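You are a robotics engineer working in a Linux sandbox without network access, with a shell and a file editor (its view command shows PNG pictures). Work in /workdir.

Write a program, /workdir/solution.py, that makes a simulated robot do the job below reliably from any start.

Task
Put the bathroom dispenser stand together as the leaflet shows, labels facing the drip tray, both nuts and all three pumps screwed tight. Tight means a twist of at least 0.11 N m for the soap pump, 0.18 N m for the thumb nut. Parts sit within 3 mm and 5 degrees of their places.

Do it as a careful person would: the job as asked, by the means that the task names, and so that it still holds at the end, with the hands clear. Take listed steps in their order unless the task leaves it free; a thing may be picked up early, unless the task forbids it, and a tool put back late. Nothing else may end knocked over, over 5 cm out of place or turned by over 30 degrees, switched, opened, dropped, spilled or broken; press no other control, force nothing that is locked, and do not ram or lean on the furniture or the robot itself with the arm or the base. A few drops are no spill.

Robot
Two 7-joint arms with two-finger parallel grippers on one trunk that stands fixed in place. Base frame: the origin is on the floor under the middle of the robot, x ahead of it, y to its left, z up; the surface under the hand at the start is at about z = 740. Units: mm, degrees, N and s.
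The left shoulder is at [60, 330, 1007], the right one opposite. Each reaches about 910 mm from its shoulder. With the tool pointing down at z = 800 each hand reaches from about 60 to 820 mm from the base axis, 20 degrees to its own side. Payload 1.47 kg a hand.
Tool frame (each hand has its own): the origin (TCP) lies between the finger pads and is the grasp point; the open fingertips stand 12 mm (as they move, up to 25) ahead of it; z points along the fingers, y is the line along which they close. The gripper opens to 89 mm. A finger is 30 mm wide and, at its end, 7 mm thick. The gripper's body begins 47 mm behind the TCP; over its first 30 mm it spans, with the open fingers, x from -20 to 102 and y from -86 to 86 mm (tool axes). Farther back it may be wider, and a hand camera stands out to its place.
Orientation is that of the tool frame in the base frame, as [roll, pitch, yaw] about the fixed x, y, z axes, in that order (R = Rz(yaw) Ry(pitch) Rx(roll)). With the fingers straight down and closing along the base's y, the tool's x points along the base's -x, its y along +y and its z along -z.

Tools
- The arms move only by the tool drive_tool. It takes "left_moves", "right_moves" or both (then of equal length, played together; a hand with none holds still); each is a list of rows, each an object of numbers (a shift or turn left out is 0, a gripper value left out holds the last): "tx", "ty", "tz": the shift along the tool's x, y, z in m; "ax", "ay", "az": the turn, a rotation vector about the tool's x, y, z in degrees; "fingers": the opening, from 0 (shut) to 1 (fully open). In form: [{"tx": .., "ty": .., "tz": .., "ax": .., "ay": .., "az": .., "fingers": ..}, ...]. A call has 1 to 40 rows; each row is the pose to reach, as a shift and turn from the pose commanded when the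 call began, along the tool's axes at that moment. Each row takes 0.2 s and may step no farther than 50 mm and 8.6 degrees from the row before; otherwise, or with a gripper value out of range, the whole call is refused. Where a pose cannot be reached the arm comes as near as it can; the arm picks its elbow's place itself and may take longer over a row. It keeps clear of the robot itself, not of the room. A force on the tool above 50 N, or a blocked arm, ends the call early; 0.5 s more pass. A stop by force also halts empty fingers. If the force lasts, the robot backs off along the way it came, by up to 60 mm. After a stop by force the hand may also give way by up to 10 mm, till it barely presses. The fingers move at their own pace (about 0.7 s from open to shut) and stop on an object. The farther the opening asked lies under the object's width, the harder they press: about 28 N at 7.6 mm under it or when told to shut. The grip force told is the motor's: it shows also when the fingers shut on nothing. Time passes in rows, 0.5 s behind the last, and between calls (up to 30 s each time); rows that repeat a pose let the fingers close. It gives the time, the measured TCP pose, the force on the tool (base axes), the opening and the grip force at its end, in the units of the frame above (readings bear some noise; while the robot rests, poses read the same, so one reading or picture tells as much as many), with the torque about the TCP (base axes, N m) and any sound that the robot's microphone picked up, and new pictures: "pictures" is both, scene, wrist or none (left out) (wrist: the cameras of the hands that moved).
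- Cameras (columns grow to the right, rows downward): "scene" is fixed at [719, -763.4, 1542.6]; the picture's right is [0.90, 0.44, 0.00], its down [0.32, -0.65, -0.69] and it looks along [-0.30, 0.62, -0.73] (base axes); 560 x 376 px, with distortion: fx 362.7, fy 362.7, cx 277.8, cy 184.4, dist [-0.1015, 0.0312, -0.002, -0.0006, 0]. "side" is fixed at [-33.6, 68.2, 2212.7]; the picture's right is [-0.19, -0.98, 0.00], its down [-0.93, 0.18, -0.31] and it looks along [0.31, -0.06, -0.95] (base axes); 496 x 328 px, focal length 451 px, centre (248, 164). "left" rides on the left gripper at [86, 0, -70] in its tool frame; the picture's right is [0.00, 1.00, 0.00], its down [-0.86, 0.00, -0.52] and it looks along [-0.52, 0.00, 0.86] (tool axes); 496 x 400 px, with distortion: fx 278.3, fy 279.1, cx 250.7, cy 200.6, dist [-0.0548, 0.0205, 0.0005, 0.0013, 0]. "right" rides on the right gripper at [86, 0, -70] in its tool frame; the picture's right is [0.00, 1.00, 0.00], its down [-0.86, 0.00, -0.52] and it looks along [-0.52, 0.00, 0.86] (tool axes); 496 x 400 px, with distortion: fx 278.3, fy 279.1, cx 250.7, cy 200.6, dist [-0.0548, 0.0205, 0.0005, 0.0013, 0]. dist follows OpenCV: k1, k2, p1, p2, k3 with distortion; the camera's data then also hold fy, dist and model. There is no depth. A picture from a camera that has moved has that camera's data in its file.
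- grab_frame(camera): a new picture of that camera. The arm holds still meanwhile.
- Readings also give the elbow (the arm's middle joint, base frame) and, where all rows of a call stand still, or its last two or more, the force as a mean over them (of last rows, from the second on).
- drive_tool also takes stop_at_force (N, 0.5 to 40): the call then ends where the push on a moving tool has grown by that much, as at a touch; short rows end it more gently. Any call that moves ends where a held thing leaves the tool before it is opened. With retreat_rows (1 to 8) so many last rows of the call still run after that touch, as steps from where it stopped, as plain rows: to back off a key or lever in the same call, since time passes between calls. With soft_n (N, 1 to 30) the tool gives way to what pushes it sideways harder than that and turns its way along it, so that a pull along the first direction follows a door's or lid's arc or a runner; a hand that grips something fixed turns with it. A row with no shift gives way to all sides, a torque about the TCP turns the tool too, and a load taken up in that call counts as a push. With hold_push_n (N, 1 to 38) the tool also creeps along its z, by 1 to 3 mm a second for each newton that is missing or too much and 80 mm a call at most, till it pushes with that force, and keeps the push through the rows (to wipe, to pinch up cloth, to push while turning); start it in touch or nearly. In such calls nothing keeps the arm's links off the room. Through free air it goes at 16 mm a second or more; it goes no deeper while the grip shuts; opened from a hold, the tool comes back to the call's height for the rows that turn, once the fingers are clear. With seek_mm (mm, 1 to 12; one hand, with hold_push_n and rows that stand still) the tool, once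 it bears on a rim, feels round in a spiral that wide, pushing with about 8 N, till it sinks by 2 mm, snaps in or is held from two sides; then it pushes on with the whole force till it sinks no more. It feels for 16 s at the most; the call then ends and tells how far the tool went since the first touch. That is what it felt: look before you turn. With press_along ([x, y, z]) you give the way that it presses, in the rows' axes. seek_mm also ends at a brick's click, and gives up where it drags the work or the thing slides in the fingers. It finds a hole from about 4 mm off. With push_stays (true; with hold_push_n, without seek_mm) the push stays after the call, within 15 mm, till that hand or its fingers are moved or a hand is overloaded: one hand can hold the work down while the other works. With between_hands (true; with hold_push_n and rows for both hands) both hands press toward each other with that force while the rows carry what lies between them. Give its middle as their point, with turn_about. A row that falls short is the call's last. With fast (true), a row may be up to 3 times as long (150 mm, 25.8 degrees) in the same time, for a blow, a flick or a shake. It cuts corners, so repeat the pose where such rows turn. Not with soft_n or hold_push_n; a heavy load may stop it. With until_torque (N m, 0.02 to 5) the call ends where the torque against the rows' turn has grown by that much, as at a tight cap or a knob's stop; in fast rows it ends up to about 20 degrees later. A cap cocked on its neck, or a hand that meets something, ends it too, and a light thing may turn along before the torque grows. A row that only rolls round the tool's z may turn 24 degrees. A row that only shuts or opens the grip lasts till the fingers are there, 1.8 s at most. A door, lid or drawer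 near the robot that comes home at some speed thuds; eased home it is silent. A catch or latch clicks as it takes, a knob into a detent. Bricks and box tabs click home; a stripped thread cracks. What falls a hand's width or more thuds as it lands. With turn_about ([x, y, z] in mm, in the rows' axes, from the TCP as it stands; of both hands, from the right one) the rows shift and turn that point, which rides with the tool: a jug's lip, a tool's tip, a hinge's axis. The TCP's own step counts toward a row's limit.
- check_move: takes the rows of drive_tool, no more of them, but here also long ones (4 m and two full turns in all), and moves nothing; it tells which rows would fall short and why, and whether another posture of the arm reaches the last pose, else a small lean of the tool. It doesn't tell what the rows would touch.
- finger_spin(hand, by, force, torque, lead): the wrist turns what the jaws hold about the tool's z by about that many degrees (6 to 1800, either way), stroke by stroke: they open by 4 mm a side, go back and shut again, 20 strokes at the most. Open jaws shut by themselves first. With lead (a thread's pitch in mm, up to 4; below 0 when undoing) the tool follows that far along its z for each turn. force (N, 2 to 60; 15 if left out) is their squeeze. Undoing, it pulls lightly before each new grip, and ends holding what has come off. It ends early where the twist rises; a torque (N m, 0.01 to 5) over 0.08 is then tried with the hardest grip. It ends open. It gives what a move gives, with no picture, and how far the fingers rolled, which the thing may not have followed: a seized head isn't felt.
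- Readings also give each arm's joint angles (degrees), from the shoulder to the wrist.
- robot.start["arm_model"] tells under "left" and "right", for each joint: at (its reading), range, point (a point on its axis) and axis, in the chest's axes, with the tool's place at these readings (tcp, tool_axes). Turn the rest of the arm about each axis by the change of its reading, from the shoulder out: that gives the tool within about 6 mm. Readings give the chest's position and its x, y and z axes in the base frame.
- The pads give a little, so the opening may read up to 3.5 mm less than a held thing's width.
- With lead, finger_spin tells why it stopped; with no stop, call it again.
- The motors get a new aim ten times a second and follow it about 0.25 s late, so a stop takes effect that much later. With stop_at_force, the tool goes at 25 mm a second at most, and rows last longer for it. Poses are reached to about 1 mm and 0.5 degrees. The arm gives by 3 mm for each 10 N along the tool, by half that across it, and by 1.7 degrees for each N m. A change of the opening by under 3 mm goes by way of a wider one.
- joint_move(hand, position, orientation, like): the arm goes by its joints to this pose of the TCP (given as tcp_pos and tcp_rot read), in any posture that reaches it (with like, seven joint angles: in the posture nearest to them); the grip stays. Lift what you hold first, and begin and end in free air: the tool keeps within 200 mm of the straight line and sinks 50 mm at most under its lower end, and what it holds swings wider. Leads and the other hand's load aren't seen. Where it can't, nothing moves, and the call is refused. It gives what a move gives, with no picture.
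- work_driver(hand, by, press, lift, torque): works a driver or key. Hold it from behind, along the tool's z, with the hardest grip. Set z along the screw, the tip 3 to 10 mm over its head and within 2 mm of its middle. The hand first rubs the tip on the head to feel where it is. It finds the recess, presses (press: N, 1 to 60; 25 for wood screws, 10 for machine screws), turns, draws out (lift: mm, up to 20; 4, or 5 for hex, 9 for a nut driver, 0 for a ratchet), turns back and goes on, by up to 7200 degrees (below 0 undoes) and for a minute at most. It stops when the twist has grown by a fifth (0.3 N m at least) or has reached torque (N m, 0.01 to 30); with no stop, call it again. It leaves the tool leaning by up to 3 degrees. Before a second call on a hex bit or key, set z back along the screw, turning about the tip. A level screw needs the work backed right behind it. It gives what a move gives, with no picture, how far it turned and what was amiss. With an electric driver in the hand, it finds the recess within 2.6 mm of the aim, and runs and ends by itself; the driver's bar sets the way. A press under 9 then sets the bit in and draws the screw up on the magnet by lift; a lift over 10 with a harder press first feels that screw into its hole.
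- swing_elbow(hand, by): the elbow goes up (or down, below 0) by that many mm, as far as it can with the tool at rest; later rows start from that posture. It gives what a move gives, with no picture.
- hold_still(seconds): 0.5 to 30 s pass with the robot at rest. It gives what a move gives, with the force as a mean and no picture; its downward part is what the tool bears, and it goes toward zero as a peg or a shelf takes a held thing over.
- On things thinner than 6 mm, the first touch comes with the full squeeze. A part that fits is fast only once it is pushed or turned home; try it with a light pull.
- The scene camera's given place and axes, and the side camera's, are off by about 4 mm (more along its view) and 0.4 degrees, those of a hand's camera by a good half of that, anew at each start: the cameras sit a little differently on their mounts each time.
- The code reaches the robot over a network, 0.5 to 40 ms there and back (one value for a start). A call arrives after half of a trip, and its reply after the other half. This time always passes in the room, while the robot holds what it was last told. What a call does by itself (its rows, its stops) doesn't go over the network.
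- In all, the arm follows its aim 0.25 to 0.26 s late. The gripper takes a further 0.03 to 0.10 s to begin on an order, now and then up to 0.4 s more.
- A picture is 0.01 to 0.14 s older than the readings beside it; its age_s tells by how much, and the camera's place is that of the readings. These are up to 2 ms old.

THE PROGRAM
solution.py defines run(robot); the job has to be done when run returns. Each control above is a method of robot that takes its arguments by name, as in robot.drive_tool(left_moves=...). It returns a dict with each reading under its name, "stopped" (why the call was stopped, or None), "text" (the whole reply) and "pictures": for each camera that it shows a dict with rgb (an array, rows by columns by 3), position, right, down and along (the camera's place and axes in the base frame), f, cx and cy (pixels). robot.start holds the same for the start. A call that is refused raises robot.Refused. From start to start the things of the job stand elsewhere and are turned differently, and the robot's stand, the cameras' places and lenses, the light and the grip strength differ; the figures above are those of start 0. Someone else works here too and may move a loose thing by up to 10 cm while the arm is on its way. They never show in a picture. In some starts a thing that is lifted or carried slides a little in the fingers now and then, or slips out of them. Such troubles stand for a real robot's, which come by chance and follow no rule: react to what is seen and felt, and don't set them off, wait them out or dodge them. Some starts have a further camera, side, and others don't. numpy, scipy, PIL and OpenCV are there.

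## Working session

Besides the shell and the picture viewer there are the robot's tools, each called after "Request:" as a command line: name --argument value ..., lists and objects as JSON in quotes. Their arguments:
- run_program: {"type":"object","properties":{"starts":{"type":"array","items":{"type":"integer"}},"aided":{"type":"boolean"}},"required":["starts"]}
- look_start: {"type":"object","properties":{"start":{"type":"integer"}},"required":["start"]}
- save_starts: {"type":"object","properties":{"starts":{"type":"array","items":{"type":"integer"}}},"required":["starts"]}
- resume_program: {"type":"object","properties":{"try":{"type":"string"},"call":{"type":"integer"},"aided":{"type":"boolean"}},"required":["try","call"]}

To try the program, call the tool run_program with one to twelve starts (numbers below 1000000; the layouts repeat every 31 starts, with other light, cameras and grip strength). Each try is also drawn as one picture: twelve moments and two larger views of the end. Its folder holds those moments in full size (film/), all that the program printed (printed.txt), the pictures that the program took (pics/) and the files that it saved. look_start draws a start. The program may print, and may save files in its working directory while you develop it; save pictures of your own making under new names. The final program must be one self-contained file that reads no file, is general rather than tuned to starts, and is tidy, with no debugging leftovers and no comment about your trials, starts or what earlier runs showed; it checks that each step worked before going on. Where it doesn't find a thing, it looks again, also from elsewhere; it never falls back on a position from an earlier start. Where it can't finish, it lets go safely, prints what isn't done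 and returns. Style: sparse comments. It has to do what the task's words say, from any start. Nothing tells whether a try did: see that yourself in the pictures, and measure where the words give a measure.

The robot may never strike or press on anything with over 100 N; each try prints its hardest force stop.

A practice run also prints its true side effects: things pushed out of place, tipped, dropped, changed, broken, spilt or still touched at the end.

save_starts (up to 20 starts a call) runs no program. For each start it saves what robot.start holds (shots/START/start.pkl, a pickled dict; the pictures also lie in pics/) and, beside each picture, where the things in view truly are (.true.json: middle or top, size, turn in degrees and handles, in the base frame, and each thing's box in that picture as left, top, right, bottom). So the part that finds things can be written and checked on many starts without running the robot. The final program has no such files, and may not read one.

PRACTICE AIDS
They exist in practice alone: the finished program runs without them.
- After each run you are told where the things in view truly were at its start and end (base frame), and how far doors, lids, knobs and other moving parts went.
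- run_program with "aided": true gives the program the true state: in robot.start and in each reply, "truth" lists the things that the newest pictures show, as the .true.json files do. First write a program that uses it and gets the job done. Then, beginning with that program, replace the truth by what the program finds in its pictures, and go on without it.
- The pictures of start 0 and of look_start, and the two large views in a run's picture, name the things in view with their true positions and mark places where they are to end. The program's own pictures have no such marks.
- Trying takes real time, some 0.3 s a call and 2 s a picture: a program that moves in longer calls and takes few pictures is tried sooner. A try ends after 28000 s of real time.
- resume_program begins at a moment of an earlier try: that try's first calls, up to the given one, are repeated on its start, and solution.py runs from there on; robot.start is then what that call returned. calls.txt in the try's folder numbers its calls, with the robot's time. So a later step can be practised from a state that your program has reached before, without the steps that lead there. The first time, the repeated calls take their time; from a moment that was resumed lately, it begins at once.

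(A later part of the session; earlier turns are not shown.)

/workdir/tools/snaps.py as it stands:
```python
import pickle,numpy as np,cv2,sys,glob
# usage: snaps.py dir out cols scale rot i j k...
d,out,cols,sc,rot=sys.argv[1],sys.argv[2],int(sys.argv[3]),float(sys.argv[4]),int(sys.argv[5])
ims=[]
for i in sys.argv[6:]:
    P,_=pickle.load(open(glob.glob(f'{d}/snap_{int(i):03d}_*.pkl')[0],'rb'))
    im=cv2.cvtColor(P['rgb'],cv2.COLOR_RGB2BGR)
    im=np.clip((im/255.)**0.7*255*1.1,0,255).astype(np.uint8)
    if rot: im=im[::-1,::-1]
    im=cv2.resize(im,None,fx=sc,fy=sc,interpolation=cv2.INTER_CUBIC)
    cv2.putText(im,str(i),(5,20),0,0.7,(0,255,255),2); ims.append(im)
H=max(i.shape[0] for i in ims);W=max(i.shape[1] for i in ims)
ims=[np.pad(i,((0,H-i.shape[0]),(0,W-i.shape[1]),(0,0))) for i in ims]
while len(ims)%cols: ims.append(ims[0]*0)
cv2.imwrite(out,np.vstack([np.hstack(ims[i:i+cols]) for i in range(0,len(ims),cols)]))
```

```bash
cd /workdir; head -c 9000 view/ov.txt; python3 -c "
import pickle
s=pickle.load(open('shots/29/start.pkl','rb'))
print(s.keys())
print(s['arm_model']['right'])
"; ls shots/29 shots/29/*
```

```text
0 ['scene', 'right', 'left', 'side'] [383.3, 80.9, 1105.1] [376.2, -268.9, 1071.0] [-0.1, 0.0, 1007.0]
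    bar rest [442.0, 298.0, 747.0] [192.0, 60.0, 14.0] -71.0 0 [740.0, 754.0]
    body wash bottle [322.0, 4.0, 798.0] [44.0, 44.0, 117.0] 33.0 0 [740.0, 857.0]
    conditioner bottle [325.0, 187.0, 798.0] [44.0, 44.0, 117.0] 67.0 0 [740.0, 857.0]
    dispenser stand [570.0, -117.0, 803.0] [284.0, 112.0, 126.0] -164.0 0 [740.0, 866.0]
    drip tray [405.0, -347.0, 748.0] [180.0, 34.0, 16.0] -100.0 0 [740.0, 756.0]
    lock bar [442.0, 298.0, 757.0] [280.0, 38.0, 6.0] -71.0 0 [754.0, 760.0]
    pump holder [532.0, -360.0, 779.0] [230.0, 70.0, 78.0] -90.0 0 [740.0, 818.0]
    shampoo bottle [448.0, 69.0, 798.0] [44.0, 44.0, 117.0] 142.0 0 [740.0, 857.0]
    soap pump [386.0, -110.0, 758.0] [32.0, 52.0, 101.0] -139.0 102 [726.0, 791.0]
    soap pump [451.0, -365.0, 752.0] [32.0, 52.0, 101.0] -16.0 90 [728.0, 777.0]
    soap pump [692.0, -329.0, 758.0] [32.0, 52.0, 101.0] -159.0 102 [726.0, 791.0]
    thumb nut [389.0, -489.0, 749.0] [27.0, 27.0, 18.0] -35.0 0 [740.0, 758.0]
    thumb nut [746.0, -365.0, 749.0] [27.0, 27.0, 18.0] 141.0 0 [740.0, 758.0]
1 ['scene', 'right', 'left', 'side'] [351.4, 172.4, 1105.0] [446.9, -200.0, 1068.2] [0.1, -0.0, 1007.0]
    body wash bottle [550.0, 490.0, 798.0] [44.0, 44.0, 117.0] 172.0 0 [740.0, 857.0]
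    conditioner bottle [699.0, 199.0, 798.0] [44.0, 44.0, 117.0] -147.0 0 [740.0, 857.0]
    dispenser stand [722.0, 34.0, 803.0] [284.0, 112.0, 126.0] 163.0 0 [740.0, 866.0]
    drip tray [536.0, -177.0, 748.0] [180.0, 34.0, 16.0] -91.0 0 [740.0, 756.0]
    lock bar [758.0, 431.0, 757.0] [280.0, 38.0, 6.0] -112.0 0 [754.0, 760.0]
    pump holder [732.0, -210.0, 779.0] [230.0, 70.0, 78.0] -90.0 0 [740.0, 818.0]
    shampoo bottle [584.0, 392.0, 798.0] [44.0, 44.0, 117.0] -153.0 0 [740.0, 857.0]
    soap pump [501.0, -267.0, 752.0] [32.0, 52.0, 101.0] 26.0 90 [728.0, 777.0]
    soap pump [505.0, -120.0, 754.0] [32.0, 52.0, 101.0] -63.0 80 [715.0, 793.0]
    soap pump [653.0, -71.0, 758.0] [32.0, 52.0, 101.0] 36.0 100 [726.0, 789.0]
    thumb nut [466.0, -163.0, 749.0] [27.0, 27.0, 18.0] -171.0 0 [740.0, 758.0]
    thumb nut [658.0, -197.0, 749.0] [27.0, 27.0, 18.0] 9.0 0 [740.0, 758.0]
2 ['scene', 'right', 'left', 'side'] [373.5, 118.0, 1104.6] [387.4, -253.4, 1059.1] [-0.0, -0.1, 1007.2]
    bar rest [519.0, 255.0, 747.0] [192.0, 60.0, 14.0] -70.0 0 [740.0, 754.0]
    body wash bottle [352.0, 274.0, 798.0] [44.0, 44.0, 117.0] -5.0 0 [740.0, 857.0]
    conditioner bottle [668.0, 229.0, 798.0] [44.0, 44.0, 117.0] -105.0 0 [740.0, 857.0]
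    dispenser stand [609.0, -46.0, 803.0] [284.0, 112.0, 126.0] -93.0 0 [740.0, 866.0]
    drip tray [426.0, -419.0, 748.0] [180.0, 34.0, 16.0] 13.0 0 [740.0, 756.0]
    lock bar [519.0, 255.0, 757.0] [280.0, 38.0, 6.0] -70.0 0 [754.0, 760.0]
    pump holder [603.0, -401.0, 779.0] [230.0, 70.0, 78.0] -100.0 0 [740.0, 818.0]
    shampoo bottle [398.0, 188.0, 798.0] [44.0, 44.0, 117.0] 101.0 0 [740.0, 857.0]
    soap pump [288.0, -275.0, 758.0] [32.0, 52.0, 101.0] 69.0 102 [726.0, 791.0]
    soap pump [560.0, -423.0, 762.0] [32.0, 52.0, 101.0] -53.0 100 [734.0, 791.0]
    soap pump [595.0, -267.0, 759.0] [32.0, 52.0, 101.0] -120.0 102 [728.0, 790.0]
    thumb nut [388.0, -91.0, 749.0] [27.0, 27.0, 18.0] 1.0 0 [740.0, 758.0]
    thumb nut [736.0, -118.0, 749.0] [27.0, 27.0, 18.0] -138.0 0 [740.0, 758.0]
3 ['scene', 'right', 'left', 'side'] [359.2, 155.8, 1102.5] [359.0, -156.6, 1127.8] [-0.1, -0.1, 1007.0]
    body wash bottle [454.0, 87.0, 798.0] [44.0, 44.0, 117.0] -162.0 0 [740.0, 857.0]
    conditioner bottle [449.0, 212.0, 798.0] [44.0, 44.0, 117.0] 42.0 0 [740.0, 857.0]
    dispenser stand [614.0, 58.0, 803.0] [284.0, 112.0, 126.0] -87.0 0 [740.0, 866.0]
    drip tray [519.0, -321.0, 748.0] [180.0, 34.0, 16.0] -99.0 0 [740.0, 756.0]
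    lock bar [655.0, 413.0, 757.0] [280.0, 38.0, 6.0] -91.0 0 [754.0, 760.0]
    shampoo bottle [593.0, 260.0, 798.0] [44.0, 44.0, 117.0] -12.0 0 [740.0, 857.0]
    soap pump [574.0, -380.0, 752.0] [32.0, 52.0, 101.0] -7.0 90 [728.0, 777.0]
    soap pump [714.0, -19.0, 758.0] [32.0, 52.0, 101.0] 77.0 102 [726.0, 791.0]
    soap pump [804.0, 244.0, 759.0] [32.0, 52.0, 101.0] -91.0 102 [728.0, 790.0]
    thumb nut [498.0, -24.0, 749.0] [27.0, 27.0, 18.0] 34.0 0 [740.0, 758.0]
    thumb nut [817.0, -226.0, 749.0] [27.0, 27.0, 18.0] -93.0 0 [740.0, 758.0]
4 ['scene', 'right', 'left', 'side'] [411.2, 212.9, 1095.0] [368.5, -132.3, 1131.6] [-0.0, 0.1, 1007.1]
    body wash bottle [641.0, 302.0, 798.0] [44.0, 44.0, 117.0] 43.0 0 [740.0, 857.0]
    conditioner bottle [511.0, 240.0, 798.0] [44.0, 44.0, 117.0] 17.0 0 [740.0, 857.0]
    dispenser stand [671.0, 111.0, 803.0] [284.0, 112.0, 126.0] -4.0 0 [740.0, 866.0]
    drip tray [556.0, -195.0, 748.0] [180.0, 34.0, 16.0] -14.0 0 [740.0, 756.0]
    lock bar [757.0, 390.0, 757.0] [280.0, 38.0, 6.0] -108.0 0 [754.0, 760.0]
    shampoo bottle [551.0, 434.0, 798.0] [44.0, 44.0, 117.0] 136.0 0 [740.0, 857.0]
    soap pump [497.0, -302.0, 752.0] [32.0, 52.0, 101.0] -32.0 90 [728.0, 777.0]
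    soap pump [632.0, -261.0, 758.0] [32.0, 52.0, 101.0] 118.0 102 [726.0, 791.0]
    soap pump [693.0, 46.0, 766.0] [32.0, 52.0, 101.0] 67.0 102 [730.0, 801.0]
    thumb nut [639.0, -295.0, 749.0] [27.0, 27.0, 18.0] -36.0 0 [740.0, 758.0]
    thumb nut [717.0, -2.0, 749.0] [27.0, 27.0, 18.0] -151.0 0 [740.0, 758.0]
5 ['scene', 'right', 'left', 'side'] [350.0, 175.2, 1098.3] [420.8, -192.5, 1075.8] [-0.1, -0.0, 1006.9]
    bar rest [582.0, 271.0, 747.0] [192.0, 60.0, 14.0] -104.0 0 [740.0, 754.0]
    body wash bottle [471.0, 160.0, 798.0] [44.0, 44.0, 117.0] 43.0 0 [740.0, 857.0]
    conditioner bottle [441.0, 386.0, 798.0] [44.0, 44.0, 117.0] 60.0 0 [740.0, 857.0]
    dispenser stand [691.0, -44.0, 803.0] [284.0, 112.0, 126.0] 171.0 0 [740.0, 866.0]
    drip tray [391.0, -378.0, 748.0] [180.0, 34.0, 16.0] -132.0 0 [740.0, 756.0]
    lock bar [582.0, 271.0, 757.0] [280.0, 38.0, 6.0] -104.0 0 [754.0, 760.0]
    pump holder [582.0, -310.0, 779.0] [230.0, 70.0, 78.0] -90.0 0 [740.0, 818.0]
    shampoo bottle [394.0, 516.0, 798.0] [44.0, 44.0, 117.0] 73.0 0 [740.0, 857.0]
    soap pump [285.0, -324.0, 758.0] [32.0, 52.0, 101.0] 134.0 102 [726.0, 791.0]
    soap pump [356.0, -241.0, 758.0] [32.0, 52.0, 101.0] 19.0 102 [726.0, 791.0]
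    soap pump [516.0, -426.0, 758.0] [32.0, 52.0, 101.0] -47.0 102 [726.0, 791.0]
    thumb nut [368.0, -78.0, 749.0] [27.0, 27.0, 18.0] 91.0 0 [740.0, 758.0]
    thumb nut [504.0, -353.0, 749.0] [27.0, 27.0, 18.0] -78.0 0 [740.0, 758.0]
6 ['scene', 'right', 'left', 'side'] [368.4, 132.8, 1076.7] [411.6, -211.7, 1062.5] [-0.0, -0.2, 1007.0]
    body wash bottle [604.0, 104.0, 798.0] [44.0, 44.0, 117.0] 110.0 0 [740.0, 857.0]
    conditioner bottle [442.0, 114.0, 798.0] [44.0, 44.0, 117.0] -150.0 0 [740.0, 857.0]
    dispenser stand [556.0, -100.0, 803.0] [284.0, 112.0, 126.0] 84.0 0 [740.0, 866.0]
    drip tray [431.0, -134.0, 748.0] [180.0, 34.0, 16.0] -92.0 0 [740.0, 756.0]
    lock bar [623.0, 309.0, 757.0] [280.0, 38.0, 6.0] -84.0 0 [754.0, 760.0]
    pump holder [720.0, -345.0, 779.0] [230.0, 70.0, 78.0] -98.0 0 [740.0, 818.0]
    shampoo bottle [490.0, 403.0, 798.0] [44.0, 44.0, 117.0] 69.0 0 [740.0, 857.0]
    soap pump [500.0, -393.0, 752.0] [32.0, 52.0, 101.0] 22.0 90 [728.0, 777.0]
    soap pump [667.0, -32.0, 758.0] [32.0, 52.0, 101.0] 19.0 102 [726.0, 791.0]
    soap pump [794.0, -413.0, 758.0] [32.0, 52.0, 101.0] 82.0 102 [726.0, 791.0]
    thumb nut [668.0, -173.0, 749.0] [27.0, 27.0, 18.0] -13.0 0 [740.0, 758.0]
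    thumb nut [705.0, 54.0, 749.0] [27.0, 27.0, 18.0] 124.0 0 [740.0, 758.0]
7 ['scene', 'right', 'left', 'side'] [400.5, 231.6, 1108.8] [366.9, -136.7, 1138.1] [-0.0, -0.0, 1007.1]
    bar rest [547.0, 284.0, 747.0] [192.0, 60.0, 14.0] -97.0 0 [740.0, 754.0]
    body wash bottle [371.0, 173.0, 798.0] [44.0, 44.0, 117.0] -65.0 0 [740.0, 857.0]
    conditioner bottle [575.0, 506.0, 798.0] [44.0, 44.0, 117.0] -171.0 0 [740.0, 857.0]
    dispenser stand [630.0, -56.0, 803.0] [284.0, 112.0, 126.0] -2.0 0 [740.0, 866.0]
    drip tray [495.0, -227.0, 748.0] [180.0, 34.0, 16.0] -82.0 0 [740.0, 756.0]
    lock bar [547.0, 284.0, 757.0] [280.0, 38.0, 6.0] -97.0 0 [754.0, 760.0]
    shampoo bottle [424.0, 84.0, 798.0] [44.0, 44.0, 117.0] 27.0 0 [740.0, 857.0]
    soap pump [525.0, -266.0, 758.0] [32.0, 52.0, 101.0] 81.0 102 [726.0, 791.0]
    soap pump [531.0, -328.0, 766.0] [32.0, 52.0, 101.0] 60.0 102 [730.0, 801.0]
    soap pump [902.0, -194.0, 758.0] [32.0, 52.0, 101.0] -34.0 102 [726.0, 791.0]
    thumb nut [333.0, -116.0, 749.0] [27.0, 27.0, 18.0] 26.0 0 [740.0, 758.0]
    thumb nut [441.0, -36.0, 749.0] [27.0, 27.0, 18.0] 127.0 0 [740.0, 758.0]
8 ['scene', 'right', 'left', 'side'] [442.4, 232.9, 1045.7] [356.2, -162.9, 1097.6] [-0.0, 0.2, 1007.1]
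    bar rest [631.0, 347.0, 747.0] [192.0, 60.0, 14.0] -85.0 0 [740.0, 754.0]
    body wash bottle [427.0, 170.0, 798.0] [44.0, 4dict_keys(['stopped', 'text', 'time_s', 'left_tcp_pos', 'left_tcp_rot', 'left_ft_force', 'left_torque', 'left_grip_width', 'left_gripper_force', 'left_joint angles', 'left_elbow', 'right_tcp_pos', 'right_tcp_rot', 'right_ft_force', 'right_torque', 'right_grip_width', 'right_gripper_force', 'right_joint angles', 'right_elbow', 'chest position', 'chest axes', 'pictures', 'arm_model'])
{'at': [78.34, -35.39, -43.83, 118.38, -23.66, 88.85, -139.24], 'range': [[-175.0, 175.0], [-116.0, 118.0], [-175.0, 175.0], [-3.0, 181.0], [-175.0, 175.0], [-95.0, 178.0], [-175.0, 175.0]], 'point': [[60.0, -330.0, 0.0], [60.0, -330.0, 0.0], [25.7, -496.2, 238.9], [67.5, -473.3, 260.8], [348.2, -272.2, 324.9], [348.2, -272.2, 324.9], [405.7, -222.5, 228.0]], 'axis': [[0.0, 0.0, 1.0], [-0.9794, 0.2021, 0.0], [-0.1171, -0.5672, 0.8152], [-0.5924, 0.6987, 0.4011], [0.7569, 0.6532, -0.0199], [-0.6533, 0.7571, -0.0002], [0.0002, -0.0001, -1.0]], 'slides': [False, False, False, False, False, False, False], 'tcp': [405.8, -222.5, 78.2], 'tool_axes': [[-1.0, -0.0005, -0.0002], [-0.0005, 1.0, -0.0001], [0.0002, -0.0001, -1.0]]}
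shots/29/start.pkl

shots/29:
pics
start.pkl

shots/29/pics:
000_left.json
000_left.png
000_left.true.json
000_right.json
000_right.png
000_right.true.json
000_scene.json
000_scene.png
000_scene.true.json
000_side.json
000_side.png
000_side.true.json
```

View /workdir/view/lay0.png

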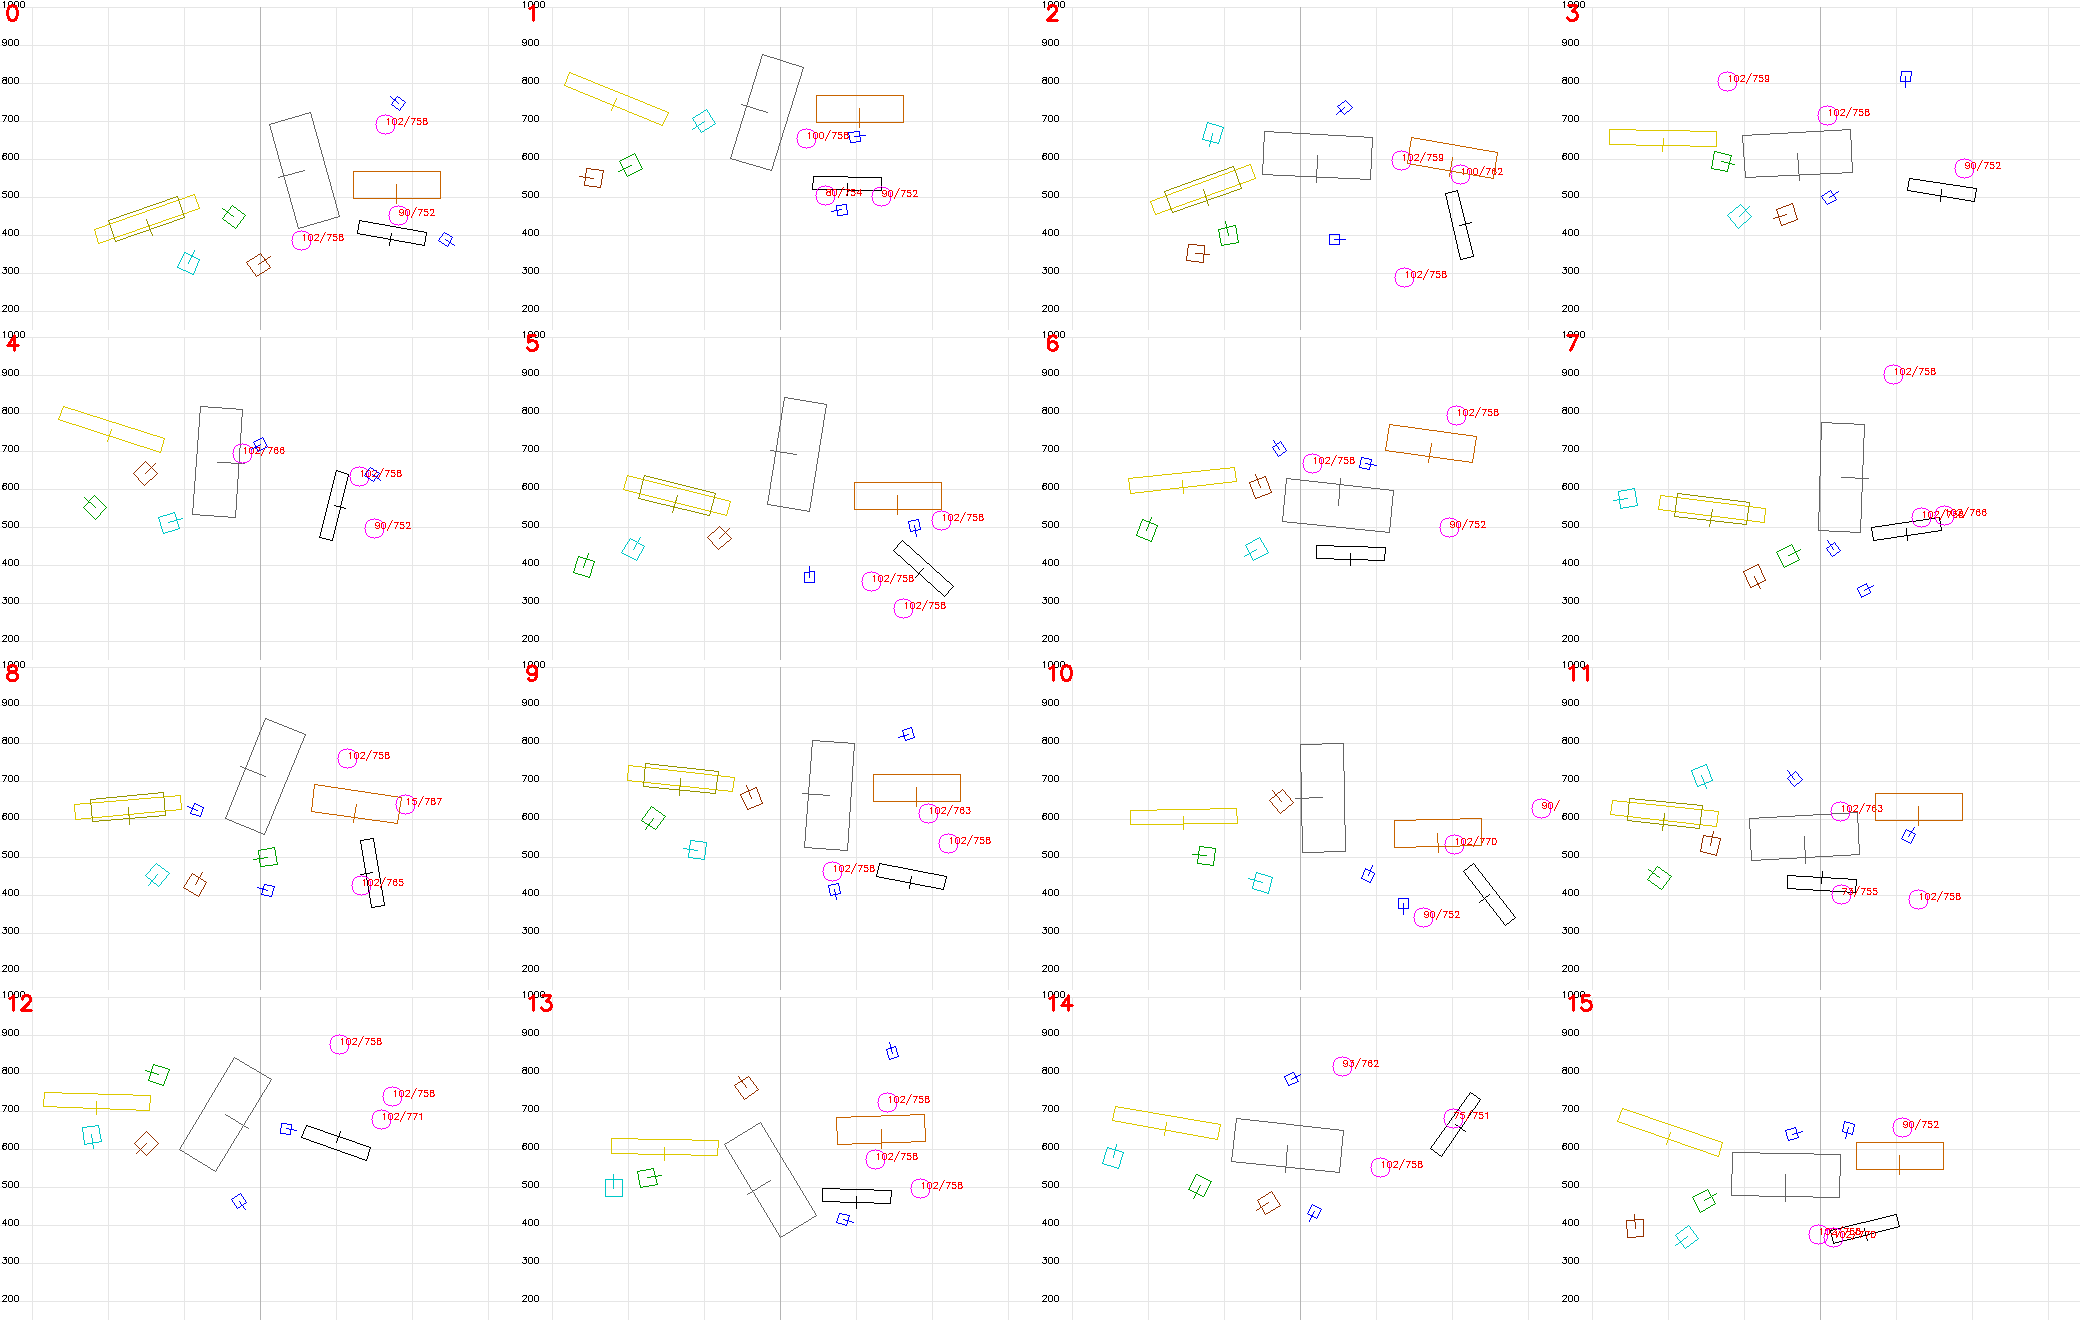

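View /workdir/view/lay1.png

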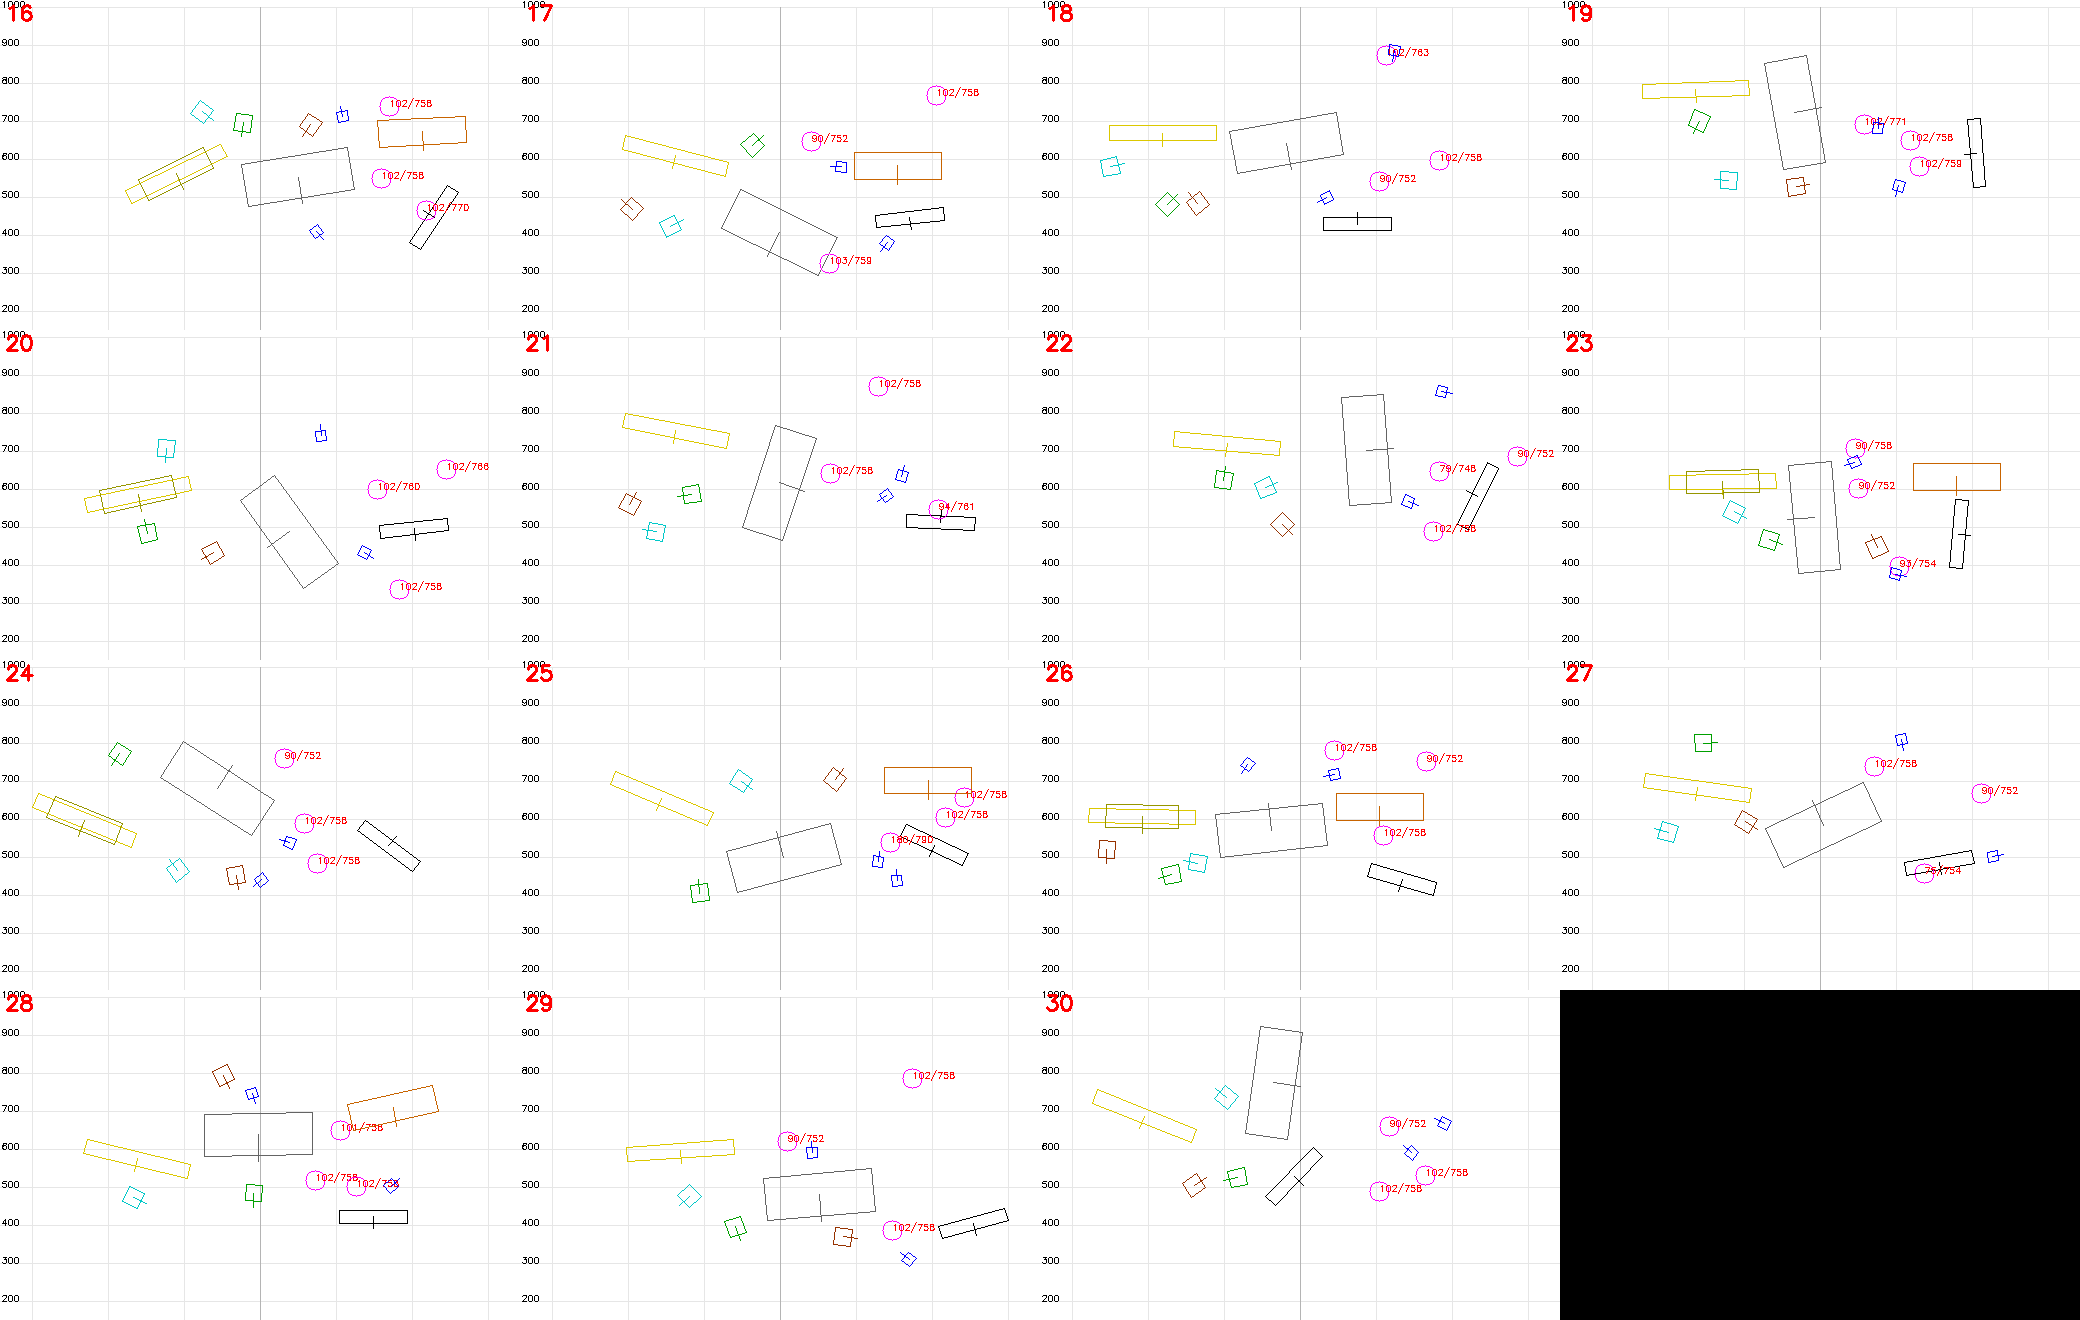

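```bash
cd /workdir; grep -A14 "^29 " view/ov.txt; cat shots/29/pics/000_scene.true.json | head -c 3500; python3 - <<'E'
import pickle,glob
P,L=pickle.load(open(glob.glob('runs/006_start0/snap_000*')[0],'rb'))
print(L['truth']); print(L['text'])
E
```

```text
29 ['scene', 'right', 'left', 'side'] [376.6, 107.5, 1147.2] [405.7, -222.4, 1085.3] [-0.1, -0.1, 1007.1]
    body wash bottle [369.0, -166.0, 798.0] [44.0, 44.0, 117.0] -7.0 0 [740.0, 857.0]
    conditioner bottle [476.0, 238.0, 798.0] [44.0, 44.0, 117.0] -136.0 0 [740.0, 857.0]
    dispenser stand [480.0, -104.0, 803.0] [284.0, 112.0, 126.0] -85.0 0 [740.0, 866.0]
    drip tray [404.0, -509.0, 748.0] [180.0, 34.0, 16.0] -75.0 0 [740.0, 756.0]
    lock bar [595.0, 262.0, 757.0] [280.0, 38.0, 6.0] -86.0 0 [754.0, 760.0]
    shampoo bottle [395.0, 117.0, 798.0] [44.0, 44.0, 117.0] -71.0 0 [740.0, 857.0]
    soap pump [385.0, -297.0, 758.0] [32.0, 52.0, 101.0] 133.0 102 [726.0, 791.0]
    soap pump [621.0, -19.0, 752.0] [32.0, 52.0, 101.0] -8.0 90 [728.0, 777.0]
    soap pump [785.0, -349.0, 758.0] [32.0, 52.0, 101.0] -75.0 102 [726.0, 791.0]
    thumb nut [309.0, -340.0, 749.0] [27.0, 27.0, 18.0] 140.0 0 [740.0, 758.0]
    thumb nut [590.0, -85.0, 749.0] [27.0, 27.0, 18.0] 93.0 0 [740.0, 758.0]
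30 ['scene', 'right', 'left', 'side'] [357.0, 161.1, 1113.8] [354.5, -166.7, 1117.5] [-0.0, 0.0, 1007.0]
    body wash bottle [504.0, 278.0, 798.0] [44.0, 44.0, 117.0] 33.0 0 [740.0, 857.0]
    conditioner bottle [736.0, 193.0, 798.0] [44.0, 44.0, 117.0] 141.0 0 [740.0, 857.0]
{"time_s": 0.0, "things": [{"name": "dispenser stand", "centre": [480.0, -104.0, 803.0], "size": [284.0, 112.0, 126.0], "yaw": -85.0, "tilt": 0, "foot_top_z": [740.0, 866.0], "box": [283, 140, 321, 223]}, {"name": "shampoo bottle", "centre": [395.0, 117.0, 798.0], "size": [44.0, 44.0, 117.0], "yaw": -71.0, "tilt": 0, "foot_top_z": [740.0, 857.0], "box": [313, 216, 334, 252]}, {"name": "conditioner bottle", "centre": [476.0, 238.0, 798.0], "size": [44.0, 44.0, 117.0], "yaw": -136.0, "tilt": 0, "foot_top_z": [740.0, 857.0], "box": [275, 246, 298, 285]}, {"name": "body wash bottle", "centre": [369.0, -166.0, 798.0], "size": [44.0, 44.0, 117.0], "yaw": -7.0, "tilt": 0, "foot_top_z": [740.0, 857.0], "box": [330, 157, 347, 190]}, {"name": "lock bar", "centre": [595.0, 262.0, 757.0], "size": [280.0, 38.0, 6.0], "yaw": -86.0, "tilt": 0, "foot_top_z": [754.0, 760.0], "box": [219, 231, 258, 323]}, {"name": "drip tray", "centre": [404.0, -509.0, 748.0], "size": [180.0, 34.0, 16.0], "yaw": -75.0, "tilt": 0, "foot_top_z": [740.0, 756.0], "box": [327, 121, 342, 145]}, {"name": "soap pump", "centre": [621.0, -19.0, 752.0], "size": [32.0, 52.0, 101.0], "yaw": -8.0, "tilt": 90, "foot_top_z": [728.0, 777.0], "box": [254, 188, 269, 211]}, {"name": "soap pump", "centre": [385.0, -297.0, 758.0], "size": [32.0, 52.0, 101.0], "yaw": 133.0, "tilt": 102, "foot_top_z": [726.0, 791.0], "box": [325, 149, 338, 169]}, {"name": "soap pump", "centre": [785.0, -349.0, 758.0], "size": [32.0, 52.0, 101.0], "yaw": -75.0, "tilt": 102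, "foot_top_z": [726.0, 791.0], "box": [230, 132, 252, 149]}, {"name": "thumb nut", "centre": [590.0, -85.0, 749.0], "size": [27.0, 27.0, 18.0], "yaw": 93.0, "tilt": 0, "foot_top_z": [740.0, 758.0], "box": [267, 185, 275, 193]}, {"name": "thumb nut", "centre": [309.0, -340.0, 749.0], "size": [27.0, 27.0, 18.0], "yaw": 140.0, "tilt": 0, "foot_top_z": [740.0, 758.0], "box": [352, 153, 359, 160]}]}[{'name': 'dispenser stand', 'centre': [570.0, -117.0, 803.0], 'size': [284.0, 112.0, 126.0], 'yaw': -164.0, 'tilt': 0, 'foot_top_z': [740.0, 866.0]}, {'name': 'shampoo bottle', 'centre': [448.0, 69.0, 798.0], 'size': [44.0, 44.0, 117.0], 'yaw': 142.0, 'tilt': 0, 'foot_top_z': [740.0, 857.0]}, {'name': 'conditioner bottle', 'centre': [325.0, 187.0, 798.0], 'size': [44.0, 44.0, 117.0], 'yaw': 67.0, 'tilt': 0, 'foot_top_z': [740.0, 857.0]}, {'name': 'body wash bottle', 'centre': [322.0, 4.0, 798.0], 'size': [44.0, 44.0, 117.0], 'yaw': 33.0, 'tilt': 0, 'foot_top_z': [740.0, 857.0]}, {'name': 'lock bar', 'centre': [442.0, 298.0, 757.0], 'size': [280.0, 38.0, 6.0], 'yaw': -71.0, 'tilt': 0, 'foot_top_z': [754.0, 760.0]}, {'name': 'drip tray', 'centre': [405.0, -347.0, 748.0], 'size': [180.0, 34.0, 16.0], 'yaw': -100.0, 'tilt': 0, 'foot_top_z': [740.0, 756.0]}, {'name': 'soap pump', 'centre': [386.0, -110.0, 758.0], 'size': [32.0, 52.0, 101.0], 'yaw': -139.0, 'tilt': 102, 'foot_top_z': [726.0, 791.0]}, {'name': 'soap pump', 'centre': [451.0, -365.0, 752.0], 'size': [32.0, 52.0, 101.0], 'yaw': -16.0, 'tilt': 90, 'foot_top_z': [728.0, 777.0]}, {'name': 'soap pump', 'centre': [692.0, -329.0, 758.0], 'size': [32.0, 52.0, 101.0], 'yaw': -159.0, 'tilt': 102, 'foot_top_z': [726.0, 791.0]}, {'name': 'thumb nut', 'centre': [389.0, -489.0, 749.0], 'size': [27.0, 27.0, 18.0], 'yaw': -35.0, 'tilt':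 0, 'foot_top_z': [740.0, 758.0]}, {'name': 'thumb nut', 'centre': [746.0, -365.0, 749.0], 'size': [27.0, 27.0, 18.0], 'yaw': 141.0, 'tilt': 0, 'foot_top_z': [740.0, 758.0]}, {'name': 'pump holder', 'centre': [532.0, -360.0, 779.0], 'size': [230.0, 70.0, 78.0], 'yaw': -90.0, 'tilt': 0, 'foot_top_z': [740.0, 818.0]}, {'name': 'bar rest', 'centre': [442.0, 298.0, 747.0], 'size': [192.0, 60.0, 14.0], 'yaw': -71.0, 'tilt': 0, 'foot_top_z': [740.0, 754.0]}]
taken
```

Request:
look_start --start 29

```text
time_s: 0.0
left_tcp_pos: [376.6, 107.5, 1147.2]
left_tcp_rot: [-180.0, 0.0, -180.0]
left_ft_force: [1.0, 0.3, 0.5]
left_torque: [-0.02, -0.03, 0.01]
left_grip_width: 88.6
left_gripper_force: 0.1
left_joint angles: [39.1, -15.6, -3.2, 103.4, -0.9, 92.2, -144.0]
left_elbow: [38.9, 347.7, 1301.6]
right_tcp_pos: [405.7, -222.4, 1085.3]
right_tcp_rot: [180.0, 0.0, -179.9]
right_ft_force: [0.2, 0.4, 0.6]
right_torque: [0.0, -0.03, 0.01]
right_grip_width: 88.8
right_gripper_force: 0.1
right_joint angles: [78.3, -35.4, -43.8, 118.4, -23.7, 88.9, -139.2]
right_elbow: [67.8, -473.9, 1267.0]
chest position: [-0.1, -0.1, 1007.1]
chest axes: [[1.0, 0.0004, 0.0], [-0.0004, 1.0, 0.0], [0.0, 0.0, 1.0]]
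pictures: runs/008_start29/pics/000_scene.png, runs/008_start29/pics/000_right.png, runs/008_start29/pics/000_left.png, runs/008_start29/pics/000_side.png
```

View /workdir/runs/008_start29/pics/000_scene.png

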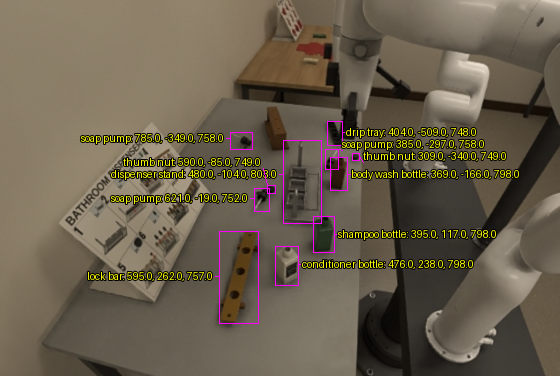

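View /workdir/runs/008_start29/pics/000_right.png

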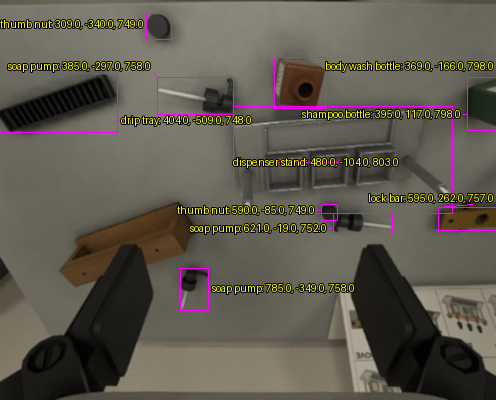

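```bash
cd /workdir; python3 tools/snaps.py runs/004_start0 view/a.png 3 1.3 1 9 10 11 12 13 14 15 16 17 18 19 20
```

```text
(no output)
```

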